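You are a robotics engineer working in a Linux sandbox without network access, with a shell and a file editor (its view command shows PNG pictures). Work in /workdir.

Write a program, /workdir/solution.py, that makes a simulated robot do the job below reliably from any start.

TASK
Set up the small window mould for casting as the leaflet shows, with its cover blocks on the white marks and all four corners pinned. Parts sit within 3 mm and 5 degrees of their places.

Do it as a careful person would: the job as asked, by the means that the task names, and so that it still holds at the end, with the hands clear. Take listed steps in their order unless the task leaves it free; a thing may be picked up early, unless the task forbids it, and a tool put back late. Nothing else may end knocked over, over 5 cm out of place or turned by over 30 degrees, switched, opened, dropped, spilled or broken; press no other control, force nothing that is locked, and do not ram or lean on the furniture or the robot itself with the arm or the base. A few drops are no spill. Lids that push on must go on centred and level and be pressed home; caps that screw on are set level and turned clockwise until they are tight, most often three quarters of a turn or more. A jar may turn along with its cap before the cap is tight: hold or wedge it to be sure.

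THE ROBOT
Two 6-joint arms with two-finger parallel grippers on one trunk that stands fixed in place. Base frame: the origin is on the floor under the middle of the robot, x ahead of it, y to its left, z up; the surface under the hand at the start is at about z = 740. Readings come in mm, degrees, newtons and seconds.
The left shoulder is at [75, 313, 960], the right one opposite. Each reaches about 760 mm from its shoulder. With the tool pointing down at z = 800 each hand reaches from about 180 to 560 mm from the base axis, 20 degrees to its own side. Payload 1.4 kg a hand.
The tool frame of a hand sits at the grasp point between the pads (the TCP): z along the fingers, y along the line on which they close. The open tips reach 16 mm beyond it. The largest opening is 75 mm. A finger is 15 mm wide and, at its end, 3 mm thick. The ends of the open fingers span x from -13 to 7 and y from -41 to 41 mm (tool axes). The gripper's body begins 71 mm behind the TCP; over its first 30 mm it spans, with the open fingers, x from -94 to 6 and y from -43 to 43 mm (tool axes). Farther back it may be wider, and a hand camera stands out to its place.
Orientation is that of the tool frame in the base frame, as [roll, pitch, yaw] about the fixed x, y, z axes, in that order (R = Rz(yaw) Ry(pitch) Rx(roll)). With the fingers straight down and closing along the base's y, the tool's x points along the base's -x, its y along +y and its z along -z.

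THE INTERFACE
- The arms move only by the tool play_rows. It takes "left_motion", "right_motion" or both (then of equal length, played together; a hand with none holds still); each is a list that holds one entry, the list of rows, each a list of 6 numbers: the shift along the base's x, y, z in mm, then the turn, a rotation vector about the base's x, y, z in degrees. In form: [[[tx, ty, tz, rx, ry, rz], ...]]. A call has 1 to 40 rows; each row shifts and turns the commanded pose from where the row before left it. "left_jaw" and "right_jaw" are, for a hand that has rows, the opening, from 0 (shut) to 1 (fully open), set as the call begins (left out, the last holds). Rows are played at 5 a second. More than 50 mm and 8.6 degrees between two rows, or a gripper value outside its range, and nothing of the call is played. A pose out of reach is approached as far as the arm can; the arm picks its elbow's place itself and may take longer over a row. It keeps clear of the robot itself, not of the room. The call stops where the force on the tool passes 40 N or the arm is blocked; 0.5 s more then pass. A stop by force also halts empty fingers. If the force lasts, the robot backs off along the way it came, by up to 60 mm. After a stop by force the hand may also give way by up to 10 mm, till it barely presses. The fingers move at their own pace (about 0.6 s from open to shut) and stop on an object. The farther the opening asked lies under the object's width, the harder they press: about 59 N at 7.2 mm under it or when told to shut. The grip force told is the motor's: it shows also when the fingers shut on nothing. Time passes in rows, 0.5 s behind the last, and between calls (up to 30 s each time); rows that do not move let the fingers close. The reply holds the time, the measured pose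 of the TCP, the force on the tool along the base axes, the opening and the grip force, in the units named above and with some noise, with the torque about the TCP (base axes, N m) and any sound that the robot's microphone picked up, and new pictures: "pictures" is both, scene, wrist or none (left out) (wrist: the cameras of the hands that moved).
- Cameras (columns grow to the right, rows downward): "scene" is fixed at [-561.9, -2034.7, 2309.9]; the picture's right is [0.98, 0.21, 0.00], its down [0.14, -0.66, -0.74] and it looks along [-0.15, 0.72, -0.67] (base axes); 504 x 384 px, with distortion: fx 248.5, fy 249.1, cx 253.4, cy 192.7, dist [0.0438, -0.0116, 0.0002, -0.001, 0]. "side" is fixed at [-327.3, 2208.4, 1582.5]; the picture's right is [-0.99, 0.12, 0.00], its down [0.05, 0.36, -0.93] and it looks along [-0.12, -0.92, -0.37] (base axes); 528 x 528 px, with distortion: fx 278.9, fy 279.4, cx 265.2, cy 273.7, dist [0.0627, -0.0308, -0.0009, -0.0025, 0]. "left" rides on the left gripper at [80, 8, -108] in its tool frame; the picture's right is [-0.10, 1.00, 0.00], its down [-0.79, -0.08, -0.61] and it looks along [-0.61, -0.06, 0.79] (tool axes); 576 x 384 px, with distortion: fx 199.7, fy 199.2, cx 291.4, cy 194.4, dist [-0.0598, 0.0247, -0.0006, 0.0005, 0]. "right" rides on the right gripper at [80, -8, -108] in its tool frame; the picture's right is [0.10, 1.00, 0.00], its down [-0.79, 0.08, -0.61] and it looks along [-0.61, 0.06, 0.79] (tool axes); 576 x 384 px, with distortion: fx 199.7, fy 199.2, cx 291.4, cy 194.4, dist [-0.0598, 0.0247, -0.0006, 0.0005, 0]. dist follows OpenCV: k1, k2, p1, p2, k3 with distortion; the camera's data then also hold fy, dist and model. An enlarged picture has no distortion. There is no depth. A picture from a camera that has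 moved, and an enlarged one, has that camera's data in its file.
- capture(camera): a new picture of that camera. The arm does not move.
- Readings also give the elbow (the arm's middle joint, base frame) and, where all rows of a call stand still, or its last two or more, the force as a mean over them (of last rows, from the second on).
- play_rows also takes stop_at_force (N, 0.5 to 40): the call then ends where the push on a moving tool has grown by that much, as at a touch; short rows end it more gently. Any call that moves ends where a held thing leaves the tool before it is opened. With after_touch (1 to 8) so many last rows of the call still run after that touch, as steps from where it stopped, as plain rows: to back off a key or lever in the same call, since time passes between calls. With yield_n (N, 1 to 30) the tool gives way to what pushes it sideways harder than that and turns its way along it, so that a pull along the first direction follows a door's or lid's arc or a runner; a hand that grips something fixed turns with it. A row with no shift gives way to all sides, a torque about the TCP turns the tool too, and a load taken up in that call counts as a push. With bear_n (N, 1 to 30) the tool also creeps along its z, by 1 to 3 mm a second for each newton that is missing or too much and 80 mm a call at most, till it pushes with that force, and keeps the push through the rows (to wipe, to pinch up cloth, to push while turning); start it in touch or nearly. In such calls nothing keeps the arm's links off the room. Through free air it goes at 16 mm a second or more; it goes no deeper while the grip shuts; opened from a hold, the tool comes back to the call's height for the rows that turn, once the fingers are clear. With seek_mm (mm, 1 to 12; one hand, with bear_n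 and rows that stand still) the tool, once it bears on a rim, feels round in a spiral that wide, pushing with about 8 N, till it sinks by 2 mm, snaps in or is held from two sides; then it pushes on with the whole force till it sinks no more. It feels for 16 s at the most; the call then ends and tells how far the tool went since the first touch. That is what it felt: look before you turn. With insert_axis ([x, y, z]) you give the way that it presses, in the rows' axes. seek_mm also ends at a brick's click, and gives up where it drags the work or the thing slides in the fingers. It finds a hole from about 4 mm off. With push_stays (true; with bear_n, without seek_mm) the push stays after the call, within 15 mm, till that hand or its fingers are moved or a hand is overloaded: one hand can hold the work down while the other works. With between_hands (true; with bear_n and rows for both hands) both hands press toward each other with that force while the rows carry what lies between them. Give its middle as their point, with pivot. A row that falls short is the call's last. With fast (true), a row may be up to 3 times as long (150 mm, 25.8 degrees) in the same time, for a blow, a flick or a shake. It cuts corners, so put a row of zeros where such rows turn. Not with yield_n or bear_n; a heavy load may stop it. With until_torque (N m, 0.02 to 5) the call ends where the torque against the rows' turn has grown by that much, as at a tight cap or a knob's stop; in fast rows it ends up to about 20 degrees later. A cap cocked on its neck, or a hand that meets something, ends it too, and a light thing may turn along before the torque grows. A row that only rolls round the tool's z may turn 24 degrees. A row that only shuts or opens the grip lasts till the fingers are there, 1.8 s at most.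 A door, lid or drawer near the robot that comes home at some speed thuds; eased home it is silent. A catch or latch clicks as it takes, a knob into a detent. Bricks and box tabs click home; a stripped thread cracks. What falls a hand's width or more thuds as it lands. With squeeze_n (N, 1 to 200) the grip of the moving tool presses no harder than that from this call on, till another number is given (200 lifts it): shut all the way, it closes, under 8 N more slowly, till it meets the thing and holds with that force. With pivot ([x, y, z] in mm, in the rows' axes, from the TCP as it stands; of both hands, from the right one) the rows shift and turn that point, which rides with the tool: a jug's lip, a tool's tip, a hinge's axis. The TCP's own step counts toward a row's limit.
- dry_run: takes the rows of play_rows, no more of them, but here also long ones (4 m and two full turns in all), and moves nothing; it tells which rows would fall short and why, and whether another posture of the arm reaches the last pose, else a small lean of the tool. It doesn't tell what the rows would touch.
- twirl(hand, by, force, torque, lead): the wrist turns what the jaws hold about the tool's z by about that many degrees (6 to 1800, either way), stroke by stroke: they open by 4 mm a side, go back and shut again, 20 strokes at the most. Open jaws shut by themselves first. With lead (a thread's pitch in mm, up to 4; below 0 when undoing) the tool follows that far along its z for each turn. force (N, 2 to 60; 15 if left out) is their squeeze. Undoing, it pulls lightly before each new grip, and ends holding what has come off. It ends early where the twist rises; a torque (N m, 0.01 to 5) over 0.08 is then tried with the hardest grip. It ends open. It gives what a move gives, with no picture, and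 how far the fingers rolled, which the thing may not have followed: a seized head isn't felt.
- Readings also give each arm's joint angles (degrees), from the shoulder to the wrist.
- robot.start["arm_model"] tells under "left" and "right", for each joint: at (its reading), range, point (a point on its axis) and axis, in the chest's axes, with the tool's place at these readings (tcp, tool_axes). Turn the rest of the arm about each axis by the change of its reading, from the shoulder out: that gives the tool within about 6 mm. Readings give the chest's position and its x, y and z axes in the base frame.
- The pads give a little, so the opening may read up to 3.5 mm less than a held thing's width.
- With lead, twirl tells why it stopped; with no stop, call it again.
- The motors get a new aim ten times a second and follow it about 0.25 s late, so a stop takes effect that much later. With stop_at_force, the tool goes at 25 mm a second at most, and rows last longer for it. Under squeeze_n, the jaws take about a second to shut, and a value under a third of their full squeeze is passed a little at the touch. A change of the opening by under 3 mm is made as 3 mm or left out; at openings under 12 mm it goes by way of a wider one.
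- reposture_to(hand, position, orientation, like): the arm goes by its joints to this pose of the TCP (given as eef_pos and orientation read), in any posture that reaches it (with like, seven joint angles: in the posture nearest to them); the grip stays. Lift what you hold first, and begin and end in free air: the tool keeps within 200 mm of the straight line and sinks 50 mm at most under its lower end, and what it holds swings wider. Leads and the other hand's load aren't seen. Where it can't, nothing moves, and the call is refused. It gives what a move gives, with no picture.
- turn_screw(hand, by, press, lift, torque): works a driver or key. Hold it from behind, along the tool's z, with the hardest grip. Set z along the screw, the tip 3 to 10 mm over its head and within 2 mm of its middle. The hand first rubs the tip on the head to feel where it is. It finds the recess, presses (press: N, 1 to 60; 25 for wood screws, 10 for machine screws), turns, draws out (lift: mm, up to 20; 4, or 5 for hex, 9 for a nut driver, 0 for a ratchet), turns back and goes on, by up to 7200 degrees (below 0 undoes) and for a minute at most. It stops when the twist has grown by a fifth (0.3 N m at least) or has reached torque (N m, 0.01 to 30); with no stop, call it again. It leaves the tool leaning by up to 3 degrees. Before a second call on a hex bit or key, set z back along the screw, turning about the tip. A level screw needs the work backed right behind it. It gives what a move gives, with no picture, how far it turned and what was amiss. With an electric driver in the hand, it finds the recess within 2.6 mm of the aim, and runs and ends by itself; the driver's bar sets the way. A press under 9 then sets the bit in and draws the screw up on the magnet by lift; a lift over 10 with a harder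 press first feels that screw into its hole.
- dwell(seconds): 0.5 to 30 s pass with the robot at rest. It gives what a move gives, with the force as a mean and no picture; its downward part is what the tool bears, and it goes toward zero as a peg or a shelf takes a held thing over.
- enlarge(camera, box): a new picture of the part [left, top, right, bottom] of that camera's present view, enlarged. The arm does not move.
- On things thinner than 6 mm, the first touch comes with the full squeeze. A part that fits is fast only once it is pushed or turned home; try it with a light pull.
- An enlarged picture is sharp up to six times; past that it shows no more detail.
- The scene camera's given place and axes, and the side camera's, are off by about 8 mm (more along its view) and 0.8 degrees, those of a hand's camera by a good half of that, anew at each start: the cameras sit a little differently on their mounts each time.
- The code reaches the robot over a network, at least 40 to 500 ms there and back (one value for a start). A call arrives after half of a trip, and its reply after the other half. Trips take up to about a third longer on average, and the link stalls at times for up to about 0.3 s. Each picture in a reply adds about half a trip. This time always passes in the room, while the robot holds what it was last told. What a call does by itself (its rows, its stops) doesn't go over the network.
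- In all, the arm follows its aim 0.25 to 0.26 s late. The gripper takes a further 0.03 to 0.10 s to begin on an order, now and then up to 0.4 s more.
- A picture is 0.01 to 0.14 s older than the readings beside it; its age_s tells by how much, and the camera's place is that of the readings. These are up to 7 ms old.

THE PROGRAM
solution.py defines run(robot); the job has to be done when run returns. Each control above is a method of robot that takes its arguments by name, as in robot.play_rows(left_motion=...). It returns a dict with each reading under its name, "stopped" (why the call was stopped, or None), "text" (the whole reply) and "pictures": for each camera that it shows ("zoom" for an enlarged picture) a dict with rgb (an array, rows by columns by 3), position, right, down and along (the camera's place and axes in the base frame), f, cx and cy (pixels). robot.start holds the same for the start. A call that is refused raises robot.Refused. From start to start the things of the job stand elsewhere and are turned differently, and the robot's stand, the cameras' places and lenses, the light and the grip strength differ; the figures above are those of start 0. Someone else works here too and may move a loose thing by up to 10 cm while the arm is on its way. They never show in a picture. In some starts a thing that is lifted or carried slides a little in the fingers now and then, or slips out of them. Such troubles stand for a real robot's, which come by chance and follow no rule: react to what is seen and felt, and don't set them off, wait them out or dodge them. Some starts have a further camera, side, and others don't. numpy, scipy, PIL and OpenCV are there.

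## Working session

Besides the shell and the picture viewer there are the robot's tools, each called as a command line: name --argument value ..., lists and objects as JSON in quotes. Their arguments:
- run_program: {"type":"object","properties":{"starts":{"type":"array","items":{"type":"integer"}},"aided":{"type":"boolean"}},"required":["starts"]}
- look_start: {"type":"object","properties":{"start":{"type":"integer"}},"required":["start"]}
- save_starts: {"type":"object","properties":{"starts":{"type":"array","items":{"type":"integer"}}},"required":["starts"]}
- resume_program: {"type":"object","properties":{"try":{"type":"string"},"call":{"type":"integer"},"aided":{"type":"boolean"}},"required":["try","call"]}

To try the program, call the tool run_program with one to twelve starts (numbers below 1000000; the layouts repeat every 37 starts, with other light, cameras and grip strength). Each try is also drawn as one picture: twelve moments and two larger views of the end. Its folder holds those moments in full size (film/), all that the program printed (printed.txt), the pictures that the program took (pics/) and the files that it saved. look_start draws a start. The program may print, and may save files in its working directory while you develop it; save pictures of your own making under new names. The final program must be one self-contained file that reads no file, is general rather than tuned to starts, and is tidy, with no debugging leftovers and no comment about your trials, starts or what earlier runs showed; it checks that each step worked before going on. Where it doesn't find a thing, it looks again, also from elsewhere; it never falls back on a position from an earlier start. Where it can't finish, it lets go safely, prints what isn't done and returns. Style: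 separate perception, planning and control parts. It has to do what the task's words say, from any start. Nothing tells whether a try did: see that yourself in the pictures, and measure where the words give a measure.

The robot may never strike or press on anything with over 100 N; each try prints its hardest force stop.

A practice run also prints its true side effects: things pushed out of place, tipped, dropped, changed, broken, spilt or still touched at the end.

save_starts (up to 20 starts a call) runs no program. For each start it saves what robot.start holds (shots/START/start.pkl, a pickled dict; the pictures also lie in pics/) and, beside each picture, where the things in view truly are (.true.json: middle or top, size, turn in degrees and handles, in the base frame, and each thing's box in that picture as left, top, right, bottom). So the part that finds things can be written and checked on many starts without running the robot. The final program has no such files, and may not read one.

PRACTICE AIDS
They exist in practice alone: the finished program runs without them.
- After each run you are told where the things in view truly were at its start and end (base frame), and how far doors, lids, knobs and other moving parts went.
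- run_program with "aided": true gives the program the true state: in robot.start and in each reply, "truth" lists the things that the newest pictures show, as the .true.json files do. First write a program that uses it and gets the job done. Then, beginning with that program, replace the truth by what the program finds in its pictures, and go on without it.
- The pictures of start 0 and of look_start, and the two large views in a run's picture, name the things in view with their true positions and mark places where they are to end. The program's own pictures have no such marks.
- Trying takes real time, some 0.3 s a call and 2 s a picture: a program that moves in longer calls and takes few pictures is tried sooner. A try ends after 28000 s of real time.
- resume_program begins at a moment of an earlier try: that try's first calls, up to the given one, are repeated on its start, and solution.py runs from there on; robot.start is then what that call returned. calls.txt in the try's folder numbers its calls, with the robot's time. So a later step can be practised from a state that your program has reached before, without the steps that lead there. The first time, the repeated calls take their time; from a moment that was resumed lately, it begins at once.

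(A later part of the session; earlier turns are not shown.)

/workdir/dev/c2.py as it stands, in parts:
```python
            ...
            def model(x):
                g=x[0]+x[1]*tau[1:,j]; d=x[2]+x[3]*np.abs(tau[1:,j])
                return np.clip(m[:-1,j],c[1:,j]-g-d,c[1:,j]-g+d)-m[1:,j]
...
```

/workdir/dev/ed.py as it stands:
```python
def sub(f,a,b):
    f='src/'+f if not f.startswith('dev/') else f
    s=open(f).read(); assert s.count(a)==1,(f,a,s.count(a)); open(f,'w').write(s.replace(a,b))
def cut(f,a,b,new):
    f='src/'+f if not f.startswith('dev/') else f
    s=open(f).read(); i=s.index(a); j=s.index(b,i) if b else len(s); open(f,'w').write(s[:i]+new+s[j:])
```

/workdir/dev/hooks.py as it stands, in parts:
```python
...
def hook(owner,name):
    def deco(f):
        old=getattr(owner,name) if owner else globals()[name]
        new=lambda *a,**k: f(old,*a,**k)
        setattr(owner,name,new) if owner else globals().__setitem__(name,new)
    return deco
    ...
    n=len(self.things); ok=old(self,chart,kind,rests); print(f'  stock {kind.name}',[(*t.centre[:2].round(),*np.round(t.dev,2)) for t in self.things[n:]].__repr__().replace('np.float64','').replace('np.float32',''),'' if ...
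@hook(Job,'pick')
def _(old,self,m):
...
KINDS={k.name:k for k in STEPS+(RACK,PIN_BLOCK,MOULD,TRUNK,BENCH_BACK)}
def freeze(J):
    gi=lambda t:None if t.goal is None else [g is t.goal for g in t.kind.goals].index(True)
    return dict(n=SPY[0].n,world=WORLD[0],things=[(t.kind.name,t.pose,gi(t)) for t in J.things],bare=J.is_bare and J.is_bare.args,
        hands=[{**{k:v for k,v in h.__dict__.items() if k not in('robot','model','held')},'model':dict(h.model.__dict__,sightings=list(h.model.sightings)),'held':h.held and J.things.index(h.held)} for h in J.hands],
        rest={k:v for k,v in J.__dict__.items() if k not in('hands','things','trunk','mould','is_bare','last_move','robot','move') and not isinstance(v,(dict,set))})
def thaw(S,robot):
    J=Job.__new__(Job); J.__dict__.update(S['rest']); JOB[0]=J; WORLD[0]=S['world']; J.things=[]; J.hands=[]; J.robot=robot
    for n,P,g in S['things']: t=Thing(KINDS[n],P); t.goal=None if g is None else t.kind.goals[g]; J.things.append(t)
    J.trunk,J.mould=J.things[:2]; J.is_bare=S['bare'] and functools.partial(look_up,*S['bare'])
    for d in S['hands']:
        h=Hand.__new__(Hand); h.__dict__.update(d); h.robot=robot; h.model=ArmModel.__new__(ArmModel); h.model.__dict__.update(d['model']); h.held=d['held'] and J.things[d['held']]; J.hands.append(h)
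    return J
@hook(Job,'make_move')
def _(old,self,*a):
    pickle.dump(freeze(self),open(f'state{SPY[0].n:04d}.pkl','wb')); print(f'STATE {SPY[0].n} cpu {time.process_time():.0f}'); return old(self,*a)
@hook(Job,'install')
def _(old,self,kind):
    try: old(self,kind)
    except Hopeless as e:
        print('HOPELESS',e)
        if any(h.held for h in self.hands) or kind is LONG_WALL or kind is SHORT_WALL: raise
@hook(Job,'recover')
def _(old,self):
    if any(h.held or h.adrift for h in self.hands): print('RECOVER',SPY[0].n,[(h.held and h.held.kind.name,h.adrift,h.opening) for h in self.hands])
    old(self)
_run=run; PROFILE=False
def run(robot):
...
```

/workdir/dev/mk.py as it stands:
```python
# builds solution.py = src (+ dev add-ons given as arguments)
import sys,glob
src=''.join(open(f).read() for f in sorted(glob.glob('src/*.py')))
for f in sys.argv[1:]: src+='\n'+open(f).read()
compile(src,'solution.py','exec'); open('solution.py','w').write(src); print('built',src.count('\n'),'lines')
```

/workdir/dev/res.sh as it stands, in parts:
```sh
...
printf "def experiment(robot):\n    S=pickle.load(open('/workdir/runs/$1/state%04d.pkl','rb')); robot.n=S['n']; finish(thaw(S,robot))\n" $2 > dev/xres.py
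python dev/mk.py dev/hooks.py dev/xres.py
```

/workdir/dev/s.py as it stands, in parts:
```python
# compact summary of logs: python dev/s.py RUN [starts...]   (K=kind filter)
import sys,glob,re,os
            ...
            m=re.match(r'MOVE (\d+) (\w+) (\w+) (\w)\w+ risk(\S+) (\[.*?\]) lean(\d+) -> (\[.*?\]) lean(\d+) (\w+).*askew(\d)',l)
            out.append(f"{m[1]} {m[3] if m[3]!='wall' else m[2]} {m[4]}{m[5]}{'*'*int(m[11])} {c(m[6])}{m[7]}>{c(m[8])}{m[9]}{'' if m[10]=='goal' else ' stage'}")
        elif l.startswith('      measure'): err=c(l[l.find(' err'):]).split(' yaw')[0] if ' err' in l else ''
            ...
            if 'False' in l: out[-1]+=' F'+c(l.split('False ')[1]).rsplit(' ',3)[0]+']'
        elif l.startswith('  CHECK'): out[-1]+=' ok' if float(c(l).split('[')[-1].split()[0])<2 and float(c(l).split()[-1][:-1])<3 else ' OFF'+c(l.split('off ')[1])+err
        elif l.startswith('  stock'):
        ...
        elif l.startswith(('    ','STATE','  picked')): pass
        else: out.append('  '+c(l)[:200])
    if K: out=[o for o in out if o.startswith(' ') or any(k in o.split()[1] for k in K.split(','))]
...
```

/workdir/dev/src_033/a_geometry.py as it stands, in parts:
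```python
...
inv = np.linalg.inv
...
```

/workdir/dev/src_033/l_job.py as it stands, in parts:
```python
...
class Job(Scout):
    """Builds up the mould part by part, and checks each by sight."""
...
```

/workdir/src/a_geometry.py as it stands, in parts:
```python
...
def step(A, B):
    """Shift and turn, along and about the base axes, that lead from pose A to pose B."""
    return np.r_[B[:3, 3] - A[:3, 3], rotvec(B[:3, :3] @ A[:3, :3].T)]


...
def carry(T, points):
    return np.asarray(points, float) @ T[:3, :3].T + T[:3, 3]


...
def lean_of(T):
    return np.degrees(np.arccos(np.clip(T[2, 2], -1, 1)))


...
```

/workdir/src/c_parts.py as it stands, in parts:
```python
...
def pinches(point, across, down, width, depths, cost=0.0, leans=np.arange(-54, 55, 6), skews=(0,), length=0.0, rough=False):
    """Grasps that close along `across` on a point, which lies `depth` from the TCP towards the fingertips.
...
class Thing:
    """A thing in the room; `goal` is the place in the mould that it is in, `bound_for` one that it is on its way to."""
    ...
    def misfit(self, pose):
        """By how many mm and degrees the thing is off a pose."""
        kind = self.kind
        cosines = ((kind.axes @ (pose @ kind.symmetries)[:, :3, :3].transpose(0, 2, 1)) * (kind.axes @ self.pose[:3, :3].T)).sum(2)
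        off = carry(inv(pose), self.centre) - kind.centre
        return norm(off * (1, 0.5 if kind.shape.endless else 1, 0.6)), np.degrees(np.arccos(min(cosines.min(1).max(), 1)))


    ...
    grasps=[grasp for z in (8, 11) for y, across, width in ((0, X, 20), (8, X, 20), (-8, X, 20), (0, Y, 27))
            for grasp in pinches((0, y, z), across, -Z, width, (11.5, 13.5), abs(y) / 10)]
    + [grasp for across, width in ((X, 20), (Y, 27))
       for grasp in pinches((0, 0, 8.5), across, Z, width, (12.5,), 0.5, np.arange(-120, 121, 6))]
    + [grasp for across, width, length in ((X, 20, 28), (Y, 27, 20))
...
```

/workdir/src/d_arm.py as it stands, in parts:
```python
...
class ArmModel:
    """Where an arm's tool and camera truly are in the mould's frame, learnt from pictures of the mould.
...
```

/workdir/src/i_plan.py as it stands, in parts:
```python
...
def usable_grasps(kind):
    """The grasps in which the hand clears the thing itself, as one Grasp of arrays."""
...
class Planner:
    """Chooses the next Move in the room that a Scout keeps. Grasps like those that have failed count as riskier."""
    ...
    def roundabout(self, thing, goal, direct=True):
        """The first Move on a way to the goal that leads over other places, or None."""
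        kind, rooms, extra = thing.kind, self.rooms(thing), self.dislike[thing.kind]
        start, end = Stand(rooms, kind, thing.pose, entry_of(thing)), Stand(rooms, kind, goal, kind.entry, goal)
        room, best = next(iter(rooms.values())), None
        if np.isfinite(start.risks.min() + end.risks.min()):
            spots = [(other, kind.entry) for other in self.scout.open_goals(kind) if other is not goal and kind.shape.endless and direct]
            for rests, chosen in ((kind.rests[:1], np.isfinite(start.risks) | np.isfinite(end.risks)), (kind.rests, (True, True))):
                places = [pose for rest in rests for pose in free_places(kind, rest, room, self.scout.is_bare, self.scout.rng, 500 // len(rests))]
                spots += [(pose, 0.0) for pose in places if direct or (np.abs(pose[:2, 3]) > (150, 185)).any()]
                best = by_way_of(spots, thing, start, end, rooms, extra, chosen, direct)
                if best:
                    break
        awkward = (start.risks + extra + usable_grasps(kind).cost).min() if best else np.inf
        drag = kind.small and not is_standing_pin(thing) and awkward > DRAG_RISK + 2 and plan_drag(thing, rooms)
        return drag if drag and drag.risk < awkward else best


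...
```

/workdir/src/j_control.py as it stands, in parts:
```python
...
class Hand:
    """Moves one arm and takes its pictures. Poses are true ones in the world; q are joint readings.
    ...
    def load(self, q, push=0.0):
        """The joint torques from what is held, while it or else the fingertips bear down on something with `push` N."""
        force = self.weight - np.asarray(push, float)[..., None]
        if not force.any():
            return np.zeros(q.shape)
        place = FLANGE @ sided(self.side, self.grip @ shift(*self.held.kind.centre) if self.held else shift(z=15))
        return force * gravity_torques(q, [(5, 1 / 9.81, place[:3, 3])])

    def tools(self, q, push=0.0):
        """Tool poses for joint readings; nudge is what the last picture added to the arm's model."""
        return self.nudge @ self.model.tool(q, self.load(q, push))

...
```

```bash
cd /workdir && cat > dev/ee.py <<'E'
from ed import *
sub('c_parts.py','''            for grasp in pinches((0, y, z), across, -Z, width, (11.5, 13.5), abs(y) / 10)]
''','''            for grasp in pinches((0, y, z), across, -Z, width, (11.5, 13.5), abs(y) / 10)]
    + [grasp for y in (12, -12) for grasp in pinches((0, y, 12.5), X, -Z, 20, (13.5,), 1.6)]
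''')
sub('i_plan.py','''        awkward = (start.risks + extra + usable_grasps(kind).cost).min() if best else np.inf
''','''        awkward = (start.risks + extra + usable_grasps(kind).cost).min()
''')
E
PYTHONPATH=dev python dev/ee.py; export OMP_NUM_THREADS=1; python - <<'E'
import pickle,collections
L=pickle.load(open('dev/layouts.pkl','rb')); print(sorted((tuple(v[0]) if v[0] else (0,0),s) for s,v in L.items())); print(L[0][1][:2] if len(L[0])>1 else '')
E
(K=06 python dev/p1.py 0 3 > /tmp/a.txt 2>&1 & K=0 python dev/p1.py 10 11 12 > /tmp/b.txt 2>&1; wait); cat /tmp/a.txt /tmp/b.txt
```

```text
[((0, 0), 32), ((280.0, -50.0), 22), ((280.0, 0.0), 26), ((280.0, 100.0), 2), ((330, -50), 12), ((330.0, -50.0), 35), ((330.0, 0.0), 6), ((330.0, 0.0), 14), ((330.0, 50.0), 18), ((330.0, 100.0), 7), ((330, 100), 30), ((330.0, 100.0), 31), ((330.0, 100.0), 33), ((330.0, 100.0), 36), ((330, 150), 0), ((330, 150), 20), ((330.0, 150.0), 21), ((330.0, 150.0), 23), ((380, 0), 8), ((380.0, 0.0), 9), ((380.0, 50.0), 13), ((380.0, 50.0), 27), ((380, 100), 5), ((380, 100), 10), ((380.0, 100.0), 11), ((380.0, 100.0), 17), ((380.0, 100.0), 24), ((380.0, 100.0), 25), ((430, 0), 1), ((430, 0), 3), ((430.0, 0.0), 28), ((430.0, 0.0), 29), ((430, 50), 34), ((430.0, 100.0), 4), ((430, 100), 15), ((430.0, 100.0), 19), ((480, 100), 16)]
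[{'name': 'cover block', 'centre': [469.0, -389.0, 748.0], 'size': [20.0, 28.0, 17.0], 'yaw': -109.0, 'tilt': 0, 'foot_top_z': [740.0, 757.0]}, {'name': 'cover block', 'centre': [468.0, -134.0, 748.0], 'size': [20.0, 28.0, 17.0], 'yaw': 119.0, 'tilt': 0, 'foot_top_z': [740.0, 757.0]}]
0 cover: r9.7(0,0)>-27,-13 l4.3(0,0) r12.8(0,0)>-24,-11 l7.5(6,6) r5.5(6,6) r4.3(6,6) 12s | corne: l5.7(50,40) l6.0(38,52) l11.5(10,10)>-60,188 l5.5(42,48) l12.2(40,40)>194,-7 r5.5(50,40) 18s
3 cover: r7.4(36,36) r4.9(18,18) r4.8(24,24) r5.3(24,24) | corne: l12.0(34,34)>-28,179 l5.5(42,48) l6.9(40,40)DRAG>180,191 l12.1(28,28)>24,245 l5.5(42,48) l6.1(20,20)DRAG>146,274 l5.5(46,44) l7.7(50,50)DRAG>290,238 l12.4(30,0)>-187,106 r5.5(46,44) 23s
10 cover: r9.7(0,0)>2,-21 l4.3(0,0) r11.6(6,6)>-24,-11 l6.1(0,0) r11.1(18,18)>7,-11 l5.5(6,6) r5.7(30,30) 16s
11 cover: r9.7(6,6)>-9,-17 l4.3(0,0) r5.5(6,6) r10.8(42,42)>-7,14 l4.5(12,12) r7.5(50,50)DRAG>263,-232 r11.2(42,42)>-6,-26 r4.9(12,12) 16s
12 cover: r5.5(6,6) r5.5(6,6) r4.4(6,6) r4.4(6,6)
```

```bash
cd /workdir && cat > dev/ee.py <<'E'
from ed import *
H='dev/hooks.py'
cut(H,"@hook(Job,'pick')","KINDS={",'''@hook(Worker,'carry_out')
def _(old,self,m):
    f=lambda P:f"{carry(P,m.thing.kind.centre)[:2].round()} lean{180-lean_of(P@m.grasp.tool):.0f}"
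    print(f'MOVE {SPY[0].n} {m.thing.kind.name} {m.hand.side} risk{m.risk:.1f} {f(m.start)} -> {f(m.end)} '+('goal' if m.goal is not None else 'stage' if m.grasp.width else 'drag')+f' grip{carry(inv(m.grasp.tool),m.thing.kind.centre)} askew{int(m.grasp.rough)}'); old(self,m)
    print(f'  CHECK {SPY[0].n} off {m.thing.centre-carry(m.end,m.thing.kind.centre)}',np.array(m.thing.misfit(m.end)))
@hook(Worker,'pick')
def _(old,self,m): old(self,m); print(f'  picked {SPY[0].n} opening {m.hand.opening}')
@hook(Worker,'lower')
def _(old,self,hand,tools,press):
    ok=old(self,hand,tools,press); print(f'  lower {SPY[0].n} {ok} {step(tools[-1],hand.tools(hand.q,hand.weight if press else 0))}'); return ok
@hook(Job,'judge')
def _(old,self,thing,goal,strict):
    ok=old(self,thing,goal,strict)
    if not ok and not self.move or self.move and self.move.thing is not thing: print(f'REVIEW {SPY[0].n} {thing.kind.name} {ok} {thing.centre-carry(goal,thing.kind.centre)}',np.array(thing.misfit(goal)))
    return ok
''')
cut(H,"def freeze(J)","_run=run",'''def freeze(J):
    gi=lambda t,g:None if g is None else [x is g for x in t.kind.goals].index(True)
    return dict(n=SPY[0].n,world=WORLD[0],things=[(t.kind.name,t.pose,gi(t,t.goal),gi(t,t.bound_for)) for t in J.things],bare=J.is_bare and J.is_bare.args,
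        lost=[(t.kind.name,t.pose) for t in J.lost],doubtful=[J.things.index(t) for t in J.doubtful if t in J.things],
        hands=[{**{k:v for k,v in h.__dict__.items() if k not in('robot','model','held')},'model':dict(h.model.__dict__,sightings=list(h.model.sightings)),'held':h.held and J.things.index(h.held)} for h in J.hands],
        rest={k:v for k,v in J.__dict__.items() if k in('rng','floor')})
def thaw(S,robot):
    J=Job.__new__(Job); J.__dict__.update(S['rest']); JOB[0]=J; WORLD[0]=S['world']; J.things=[]; J.hands=[]; J.robot=robot
    for n,P,g,*b in S['things']:
        t=Thing(KINDS[n],P); t.goal,t.bound_for=(None if x is None else t.kind.goals[x] for x in (g,(b or [None])[0])); J.things.append(t)
    J.trunk,J.mould=J.things[:2]; J.is_bare=S['bare'] and functools.partial(look_up,*S['bare'])
    J.planner,J.move,J.setbacks=Planner(J),None,collections.Counter(); J.lost=[Thing(KINDS[n],P) for n,P in S.get('lost',[])]; J.doubtful=[J.things[i] for i in S.get('doubtful',[])]
    for d in S['hands']:
        h=Hand.__new__(Hand); h.__dict__.update(d); h.robot=robot; h.model=ArmModel.__new__(ArmModel); h.model.__dict__.update(d['model']); h.held=d['held'] and J.things[d['held']]; J.hands.append(h)
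    return J
@hook(Job,'review')
def _(old,self):
    pickle.dump(freeze(self),open(f'state{SPY[0].n:04d}.pkl','wb')); print(f'STATE {SPY[0].n} cpu {time.process_time():.0f}')
    if sum(self.setbacks.values())>DEV_SETBACKS or SPY[0].n>DEV_CALLS: raise RuntimeError('dev limit')
    return old(self)
@hook(Job,'free_hands')
def _(old,self):
    if any(h.held or h.adrift for h in self.hands): print('RECOVER',SPY[0].n,[(h.held and h.held.kind.name,h.adrift,h.opening) for h in self.hands])
    old(self)
DEV_SETBACKS=9; DEV_CALLS=1500
''')
sub('dev/s.py',"""{'' if m[10]=='goal' else ' stage'}""","""{'' if m[10]=='goal' else ' '+m[10]}""")
sub('dev/s.py',"""elif l.startswith('  CHECK'): out[-1]+=""","""elif l.startswith('  CHECK') and not out[-1][0].isdigit(): out.append('  '+c(l))
        elif l.startswith('  CHECK'): out[-1]+=""")
sub('dev/s.py',"""    else: out.append""","""    elif l.startswith(('wall {','STOP','RECOVER')): pass
        else: out.append""")
E
PYTHONPATH=dev python dev/ee.py; python dev/mk.py dev/hooks.py
```

```text
built 2338 lines
```

run_program --starts '[5,3,12,9]' --aided true

```text
start 5: the program ran to its end; ended at 1409 s after 399 calls; force stops 0; side effects: none; picture: runs/033_start5/film.png
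truly, at the start (base frame, mm): cover block middle [576.0, -174.0, 748.0], turned -133.0 degrees; cover block middle [773.0, -132.0, 748.0], turned -149.0 degrees; cover block middle [520.0, -175.0, 748.0], turned 90.0 degrees; cover block middle [573.0, -77.0, 748.0], turned 122.0 degrees; short grille bar middle [364.0, -125.0, 762.0], turned -6.0 degrees; short grille bar middle [359.0, -162.0, 762.0], turned -6.0 degrees; short grille bar middle [355.0, -200.0, 762.0], turned -6.0 degrees; short grille bar middle [351.0, -238.0, 762.0], turned -6.0 degrees; ribbed rod middle [346.0, -276.0, 759.0], turned -6.0 degrees; ribbed rod middle [342.0, -314.0, 759.0], turned -6.0 degrees; core frame middle [638.0, 94.0, 749.0], turned -84.0 degrees; long mould wall middle [487.0, 460.0, 765.0], turned 5.0 degrees; long mould wall middle [395.0, 519.0, 765.0], turned 0.0 degrees; short mould wall middle [375.0, 327.0, 767.0], turned 0.0 degrees; short mould wall middle [376.0, 396.0, 767.0], turned -1.0 degrees; corner pin middle [361.0, 598.0, 749.0], turned 165.0 degrees
truly, at the end (base frame, mm): cover block middle [287.0, 1.0, 753.0], turned -90.0 degrees; cover block middle [774.0, -129.0, 748.0], turned -149.0 degrees; short grille bar middle [364.0, -125.0, 762.0], turned -6.0 degrees; short grille bar middle [359.0, -162.0, 762.0], turned -6.0 degrees; short grille bar middle [355.0, -200.0, 762.0], turned -6.0 degrees; short grille bar middle [351.0, -238.0, 762.0], turned -6.0 degrees; ribbed rod middle [346.0, -276.0, 759.0], turned -6.0 degrees; ribbed rod middle [342.0, -314.0, 759.0], turned -6.0 degrees; core frame middle [638.0, 94.0, 749.0], turned -84.0 degrees; long mould wall middle [487.0, 460.0, 765.0], turned 5.0 degrees; long mould wall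 middle [395.0, 519.0, 765.0], turned 0.0 degrees; short mould wall middle [375.0, 327.0, 767.0], turned 0.0 degrees; short mould wall middle [376.0, 396.0, 767.0], turned -1.0 degrees; corner pin middle [678.0, 347.0, 749.0], turned -91.0 degrees; corner pin middle [617.0, 255.0, 749.0], turned 70.0 degrees; corner pin middle [714.0, 291.0, 749.0], turned -92.0 degrees
EXC RuntimeError('dev limit') ['run:2331', 'run:2224', 'finish:2214', 'work:2181']
calls 399 t 1408.9 cpu 119 placed 3
wall {'reposture_to': 1, 'nreposture_to': 2, 'play_rows': 386, 'nplay_rows': 275, 'play_rowsP': 81, 'nplay_rowsP': 94, 'enlarge': 12, 'nenlarge': 28}

start 3: the program ran to its end; ended at 3003 s after 886 calls; force stops 0; side effects: none; picture: runs/033_start3/film.png
truly, at the start (base frame, mm): cover block middle [536.0, -469.0, 748.0], turned -152.0 degrees; cover block middle [405.0, -507.0, 748.0], turned -169.0 degrees; cover block middle [539.0, -231.0, 748.0], turned -25.0 degrees; cover block middle [630.0, -272.0, 748.0], turned -103.0 degrees; short grille bar middle [382.0, -228.0, 762.0], turned -2.0 degrees; short grille bar middle [380.0, -266.0, 762.0], turned -2.0 degrees; short grille bar middle [379.0, -303.0, 762.0], turned -2.0 degrees; short grille bar middle [378.0, -341.0, 762.0], turned -2.0 degrees; ribbed rod middle [377.0, -379.0, 759.0], turned -2.0 degrees; ribbed rod middle [375.0, -417.0, 759.0], turned -2.0 degrees; core frame middle [692.0, 44.0, 749.0], turned -83.0 degrees; long mould wall middle [439.0, 532.0, 765.0], turned 18.0 degrees; long mould wall middle [439.0, 426.0, 765.0], turned 179.0 degrees; short mould wall middle [419.0, 240.0, 767.0], turned 2.0 degrees; short mould wall middle [388.0, 325.0, 767.0], turned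 6.0 degrees; corner pin middle [726.0, 270.0, 749.0], turned -7.0 degrees
truly, at the end (base frame, mm): cover block middle [338.0, 101.0, 753.0], turned -90.0 degrees; cover block middle [522.0, 99.0, 753.0], turned -90.0 degrees; cover block middle [523.0, -99.0, 753.0], turned -90.0 degrees; short grille bar middle [430.0, 66.0, 770.0], turned 0.0 degrees; short grille bar middle [430.0, 22.0, 770.0], turned 0.0 degrees; short grille bar middle [429.0, -22.0, 770.0], turned 0.0 degrees; short grille bar middle [429.0, -66.0, 770.0], turned 0.0 degrees; ribbed rod middle [339.0, -1.0, 758.0], turned 90.0 degrees; ribbed rod middle [522.0, 1.0, 758.0], turned 90.0 degrees; core frame middle [430.0, 0.0, 786.0], turned -90.0 degrees; long mould wall middle [556.0, 0.0, 770.0], turned -90.0 degrees; long mould wall middle [304.0, -1.0, 770.0], turned 90.0 degrees; short mould wall middle [429.0, 163.0, 772.0], turned 0.0 degrees; short mould wall middle [430.0, -162.0, 772.0], turned 180.0 degrees; corner pin middle [695.0, 284.0, 749.0], turned 149.0 degrees; corner pin middle [566.0, -152.0, 807.0], turned -9.0 degrees
EXC RuntimeError('dev limit') ['run:2331', 'run:2224', 'finish:2214', 'work:2181']
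calls 886 t 3002.6 cpu 255 placed 16
wall {'reposture_to': 1, 'nreposture_to': 4, 'play_rows': 1014, 'nplay_rows': 591, 'play_rowsP': 161, 'nplay_rowsP': 176, 'enlarge': 57, 'nenlarge': 115}

start 12: the program ran to its end; ended at 2957 s after 958 calls; force stops 0; side effects: none; picture: runs/033_start12/film.png
truly, at the start (base frame, mm): cover block middle [566.0, -271.0, 748.0], turned 37.0 degrees; cover block middle [447.0, -361.0, 748.0], turned -176.0 degrees; cover block middle [542.0, -387.0, 748.0], turned 107.0 degrees; cover block middle [477.0, -461.0, 748.0], turned 158.0 degrees; short grille bar middle [224.0, -292.0, 762.0], turned 11.0 degrees; short grille bar middle [231.0, -330.0, 762.0], turned 11.0 degrees; short grille bar middle [238.0, -367.0, 762.0], turned 11.0 degrees; short grille bar middle [245.0, -404.0, 762.0], turned 11.0 degrees; ribbed rod middle [252.0, -442.0, 759.0], turned 11.0 degrees; ribbed rod middle [259.0, -479.0, 759.0], turned 11.0 degrees; core frame middle [613.0, -92.0, 749.0], turned -90.0 degrees; long mould wall middle [349.0, 296.0, 765.0], turned 2.0 degrees; long mould wall middle [354.0, 356.0, 765.0], turned -3.0 degrees; short mould wall middle [285.0, 173.0, 767.0], turned -2.0 degrees; short mould wall middle [311.0, 236.0, 767.0], turned -5.0 degrees; corner pin middle [585.0, 71.0, 749.0], turned -58.0 degrees
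truly, at the end (base frame, mm): cover block middle [237.0, -150.0, 753.0], turned -90.0 degrees; cover block middle [237.0, 49.0, 753.0], turned 90.0 degrees; short grille bar middle [329.0, -72.0, 770.0], turned 0.0 degrees; short grille bar middle [328.0, -116.0, 770.0], turned 0.0 degrees; short grille bar middle [330.0, -28.0, 770.0], turned 0.0 degrees; short grille bar middle [332.0, 16.0, 770.0], turned 0.0 degrees; ribbed rod middle [237.0, -50.0, 758.0], turned 90.0 degrees; core frame middle [330.0, -50.0, 786.0], turned -90.0 degrees; long mould wall middle [203.0, -50.0, 770.0], turned 90.0 degrees; long mould wall middle [456.0, -49.0, 770.0], turned -90.0 degrees; short mould wall middle [329.0, -213.0, 772.0], turned -180.0 degrees; short mould wall middle [329.0, 114.0, 772.0], turned 0.0 degrees; corner pin middle [457.0, -213.0, 791.0], turned 174.0 degrees; corner pin middle [457.0, 115.0, 791.0], turned 26.0 degrees; corner pin middle [201.0, -214.0, 791.0], turned -105.0 degrees; bar rest middle [241.0, -383.0, 751.0], turned -79.0 degrees
STATE 957 cpu 237
calls 958 t 2956.7 cpu 234 placed 19
wall {'reposture_to': 1, 'nreposture_to': 2, 'play_rows': 1073, 'nplay_rows': 639, 'play_rowsP': 161, 'nplay_rowsP': 185, 'enlarge': 57, 'nenlarge': 132}

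start 9: the program ran to its end; ended at 1562 s after 533 calls; force stops 0; side effects: none; picture: runs/033_start9/film.png
truly, at the start (base frame, mm): cover block middle [618.0, -193.0, 748.0], turned -95.0 degrees; cover block middle [444.0, -530.0, 748.0], turned 78.0 degrees; cover block middle [613.0, -254.0, 748.0], turned -131.0 degrees; cover block middle [664.0, -394.0, 748.0], turned -108.0 degrees; short grille bar middle [324.0, -249.0, 762.0], turned -8.0 degrees; short grille bar middle [319.0, -287.0, 762.0], turned -8.0 degrees; short grille bar middle [314.0, -324.0, 762.0], turned -8.0 degrees; short grille bar middle [309.0, -362.0, 762.0], turned -8.0 degrees; ribbed rod middle [304.0, -400.0, 759.0], turned -8.0 degrees; ribbed rod middle [299.0, -437.0, 759.0], turned -8.0 degrees; core frame middle [654.0, 12.0, 749.0], turned -93.0 degrees; long mould wall middle [386.0, 351.0, 765.0], turned 2.0 degrees; long mould wall middle [471.0, 474.0, 765.0], turned 16.0 degrees; short mould wall middle [352.0, 222.0, 767.0], turned 2.0 degrees; short mould wall middle [368.0, 291.0, 767.0], turned 1.0 degrees; corner pin middle [649.0, 359.0, 749.0], turned 23.0 degrees
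truly, at the end (base frame, mm): cover block middle [289.0, -100.0, 753.0], turned -90.0 degrees; cover block middle [472.0, 100.0, 753.0], turned 91.0 degrees; cover block middle [474.0, -100.0, 753.0], turned -89.0 degrees; short grille bar middle [380.0, 66.0, 770.0], turned 0.0 degrees; short grille bar middle [319.0, -287.0, 762.0], turned -8.0 degrees; short grille bar middle [381.0, -66.0, 770.0], turned 0.0 degrees; short grille bar middle [379.0, 22.0, 770.0], turned 0.0 degrees; ribbed rod middle [288.0, 0.0, 758.0], turned 90.0 degrees; ribbed rod middle [473.0, 1.0, 758.0], turned 91.0 degrees; core frame middle [653.0, 12.0, 749.0], turned -94.0 degrees; long mould wall middle [471.0, 474.0, 765.0], turned 16.0 degrees; short mould wall middle [352.0, 222.0, 767.0], turned 2.0 degrees; short mould wall middle [368.0, 291.0, 767.0], turned 1.0 degrees; corner pin middle [627.0, 165.0, 749.0], turned -81.0 degrees; corner pin middle [678.0, 248.0, 749.0], turned -19.0 degrees; mould pallet middle [380.0, 0.0, 764.0], turned -90.0 degrees
EXC RuntimeError('dev limit') ['run:2331', 'run:2224', 'finish:2214', 'work:2181']
calls 533 t 1561.7 cpu 127 placed 9
wall {'reposture_to': 1, 'nreposture_to': 2, 'play_rows': 494, 'nplay_rows': 359, 'play_rowsP': 92, 'nplay_rowsP': 105, 'enlarge': 26, 'nenlarge': 67}
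```

```bash
cd /workdir && B=1 python dev/s.py 033 | cut -c1-150
```

```text
== start3
183 rod r4.8 [-54 -417]28>[92 0]24 F[1.2 0.6 5] ok
  REVIEW 222 cover block True [-0.6 -1.2 -0] [1.3 0.3]
  REVIEW 226 cover block True [0.6 0.9 0] [1.1 0.9]
  REVIEW 263 cover block True [1.4 -0.7 -0] [1.6 0.4]
  REVIEW 267 cover block True [0.6 1.1 -0] [1.3 0.4]
384 frame l8.6 [262 45]42>[0 0]42
  the left arm stopped: stopped in row 6 (left hand): the held thing left the tool; the commanded pose is now the measured one
   stock core frame [((237.0), (20.0), (0.9), (0.49))]
  REVIEW 409 cover block True [-0.6 -1.1 0] [1.2 0.7]
  REVIEW 413 cover block True [0.5 0.8 0] [0.9 0.5]
  REVIEW 417 ribbed rod True [-0.1 0.4 -0] [0.4 0.3]
  REVIEW 422 grille bar True [0.1 -0.4 0] [0.2 0]
  REVIEW 427 grille bar True [-0.9 0.2 0] [0.9 0.3]
  REVIEW 432 grille bar True [-0 0 -0] [0.1 0.3]
  REVIEW 437 grille bar True [-0.5 -0.2 -0] [0.5 0.2]
537 short l7.9 [-41 319]0>[-182 -23]0 stage F[1.9 -1 6.2] OFF[2.2 1.4 0.2] [2.6 0.3]
630 pin l11.9 [253 360]34>[58 218]34 stage OFF[-5.9 0.5 0.1] [5.9 1.4]
652 pin l5.4 [52 218]39>[128 -164]52 OFF[-0.2 3.7 -0.1] [3.7 0.9]
  a corner pin is off its place
682 pin r4.5 [127 -160]8>[128 -164]8 F[-0.2 2 0]
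  a pose is out of the right arm's reach
726 pin r5.1 [127 -160]23>[128 -164]24
  a corner pin is not where it was
   stock corner pin [] SHORT
   stock corner pin [] SHORT
753 pin l9.6 [152 280]40>[128 164]62
  the left arm stopped: stopped in row 4 (left hand): the held thing left the tool; the commanded pose is now the measured one
   stock corner pin [((153.0), (261.0), (0.85), (0.97))] SHORT
772 pin l8.1* [295 260]50>[280 344]50 drag
  a corner pin is not where it was
   stock corner pin [((296.0), (270.0), (0.8), (0.89))] SHORT
790 pin l6.9* [238 208]40>[215 189]40 drag
  a corner pin is not where it was
   stock corner pin [] SHORT
   stock corner pin [((227.0), (218.0), (0.97), (0.78))] SHORT
816 pin l6.2* [153 261]20>[130 280]20 drag
  a corner pin is not where it was
   stock corner pin [((144.0), (264.0), (0.78), (0.95))] SHORT
861 pin l8.1* [296 270]50>[281 354]50 drag
  a corner pin is not where it was
   stock corner pin [] SHORT
   stock corner pin [] SHORT
  no corner pin can be taken to its place
  EXC RuntimeError('dev limit') ['run:2331', 'run:2224', 'finish:2214', 'work:2181']
  calls 886 t 3002.6 cpu 255 placed 16
== start5
125 block r11.1 [194 -273]18>[7 -23]18 stage OFF[3.5 1.3 0.2] [3.7 0.3] err[0.7 0.2 0.7]
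175 block r11.4 [193 -178]24>[4 3]24 stage OFF[2.3 -0.1 0.1] [2.3 0.8] err[0.7 -0.2 0.6]
225 block r8.4* [393 -231]63>[308 -231]63 drag
  a cover block is not where it was
   stock cover block [((392.0), (-233.0), (0.77), (0.82))]
245 block r8.1* [392 -233]63>[307 -233]63 drag
  a cover block is not where it was
   stock cover block [((392.0), (-233.0), (0.8), (0.81))]
265 block r8.1* [392 -233]63>[307 -233]63 drag
  a cover block is not where it was
   stock cover block [((392.0), (-233.0), (0.8), (0.82))]
283 block r8.1* [392 -233]63>[307 -233]63 drag
  a cover block is not where it was
   stock cover block [((391.0), (-233.0), (0.86), (0.82))]
301 block r8.0* [391 -233]63>[306 -233]63 drag
  a cover block is not where it was
   stock cover block [((392.0), (-232.0), (0.81), (0.83))]
319 block r8.2* [392 -232]63>[307 -232]63 drag
  a cover block is not where it was
   stock cover block [((393.0), (-231.0), (0.83), (0.84))]
339 block r8.3* [393 -231]63>[308 -231]63 drag
  a cover block is not where it was
   stock cover block [((394.0), (-231.0), (0.68), (0.8))]
359 block r8.5* [394 -231]63>[309 -231]63 drag
  a cover block is not where it was
   stock cover block [((392.0), (-231.0), (0.84), (0.83))]
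379 block r8.2* [392 -231]63>[307 -231]63 drag
  a pose is out of the right arm's reach
387 block r9.0* [397 -232]68>[312 -232]68 drag
  a cover block is not where it was
  EXC RuntimeError('dev limit') ['run:2331', 'run:2224', 'finish:2214', 'work:2181']
  calls 399 t 1408.9 cpu 119 placed 3
== start9
201 block r6.5 [282 -394]36>[92 -100]36 F[10.1 3.8 10.2] F[6.2 2.5 7.7] OFF[-1.8 2.5 0.1] [3.1 1.8] err[-0.3 -0.5 0.6]
  a cover block is off its place
  REVIEW 308 cover block True [-0.6 -0.4 0.1] [0.7 0.6]
  REVIEW 312 cover block True [1.6 -0.1 0] [1.6 1]
  REVIEW 356 cover block True [-0.1 0.5 0.1] [0.5 0.6]
  REVIEW 360 cover block True [1.4 -0.2 0.1] [1.4 0.5]
399 bar r3.9 [-72 -364]0>[0 22]0 OFF[2 0.4 -0] [2 0.3] err[0 0.4 0.4]
  a grille bar is off its place
492 bar r6.3 [370 -87]55>[0 -22]36
  a grille bar is not where it was
   stock grille bar [((142.0), (11.0), (0.57), (0.61))]
515 bar l3.9 [148 11]15>[0 -22]0
  a grille bar is not where it was
   stock grille bar [((29.0), (-78.0), (0.92), (0.72))]
  no grille bar can be taken to its place
  no grille bar can be taken to its place
  EXC RuntimeError('dev limit') ['run:2331', 'run:2224', 'finish:2214', 'work:2181']
  calls 533 t 1561.7 cpu 127 placed 9
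== start12
129 block r4.4 [212 -336]6>[92 100]6 OFF[1.9 1.2 0.1] [2.3 0.6] err[0.4 0.2 0.6]
  a cover block is off its place
  REVIEW 225 cover block True [-0.4 0.3 0] [0.6 0.2]
  REVIEW 229 cover block True [0 0.5 0.1] [0.5 0.5]
  REVIEW 266 cover block True [-0.4 -0.5 0] [0.6 0.2]
  REVIEW 270 cover block True [-0.5 -0.6 0] [0.8 0.4]
279 bar r3.9 [-86 -355]0>[0 66]0 OFF[2 0 0] [2 0.2] err[-0 0 0.4]
309 bar r3.9 [-89 -317]0>[0 22]0 OFF[-3.5 0.1 -0] [3.5 0.3] err[0.5 0.1 0.4]
  a grille bar is off its place
611 pin l5.6 [-19 520]42>[-128 -164]48
  a corner pin is not where it was
   stock corner pin [((-6.0), (511.0), (0.95), (0.83))]
655 pin r5.8 [171 142]51>[-128 164]40 F[-6.1 5.6 21.6]
  a corner pin is not where it was
   stock corner pin [] SHORT
   stock corner pin [] SHORT
743 pin l12.6 [-150 500]18>[185 80]18 stage OFF[3.2 -0.2 0.1] [3.2 0.8] err[-1 0.9 0.2]
800 pin l11.8 [304 347]15>[180 49]0 stage OFF[-2.3 0.7 0.4] [2.4 0.5] err[-0.2 -0.1 0.4]
824 pin l5.8 [178 49]39>[-128 164]52 F[-0.6 -6.7 22.7] ok
   stock corner pin [((-113.0), (263.0), (0.93), (0.91))]
  calls 958 t 2956.7 cpu 234 placed 19
```

```bash
cd /workdir && wc -l src/*.py && ls dev && ls runs | tail -20
```

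```text
   103 src/a_geometry.py
   115 src/b_shape.py
   157 src/c_parts.py
   173 src/d_arm.py
   190 src/e_edges.py
   253 src/f_shots.py
   156 src/g_chart.py
   154 src/h_room.py
   264 src/i_plan.py
   162 src/j_control.py
   207 src/k_scout.py
   290 src/l_job.py
  2224 total
a1.py
a2.py
a3.py
a4.py
a5.py
a6.py
a7.py
a8.py
a9.py
b1.py
b2.py
b3.py
b4.py
b5.py
b6.py
basefit.pkl
c1.py
c2.py
c3.py
c4.py
c5.py
c6.py
c7.py
c8.py
e1.py
e10.py
e11.py
e12.py
e13.py
e2.py
e3.py
e4.py
e5.py
e6.py
e7.py
e8.py
e9.py
ed.py
ee.py
ex_base.py
found0.pkl
found10.pkl
found11.pkl
found12.pkl
found2.pkl
found3.pkl
found4.pkl
found5.pkl
found6.pkl
found7.pkl
found8.pkl
found9.pkl
g1.py
g10.py
g2.py
g3.py
g4.py
g5.py
g6.py
g7.py
g8.py
g9.py
hooks.py
kin0.py
layouts.pkl
layouts.py
lib.py
m0.pkl
mk.py
mk0.py
mont.py
p1.py
p2.py
p3.py
q1.py
r1.py
res.sh
s.py
src_032
src_033
survey_base.pkl
t1.py
t2.py
util.py
v1.py
v2.py
v3.py
views0.pkl
x1.py
x2.py
xres.py
027_start6
028_start13
028_start14
028_start17
028_start18
028_start21
028_start22
028_start23
028_start26
029_start18
030_start18
031_start18
032_start0
032_start4
032_start6
032_start9
033_start12
033_start3
033_start5
033_start9
```

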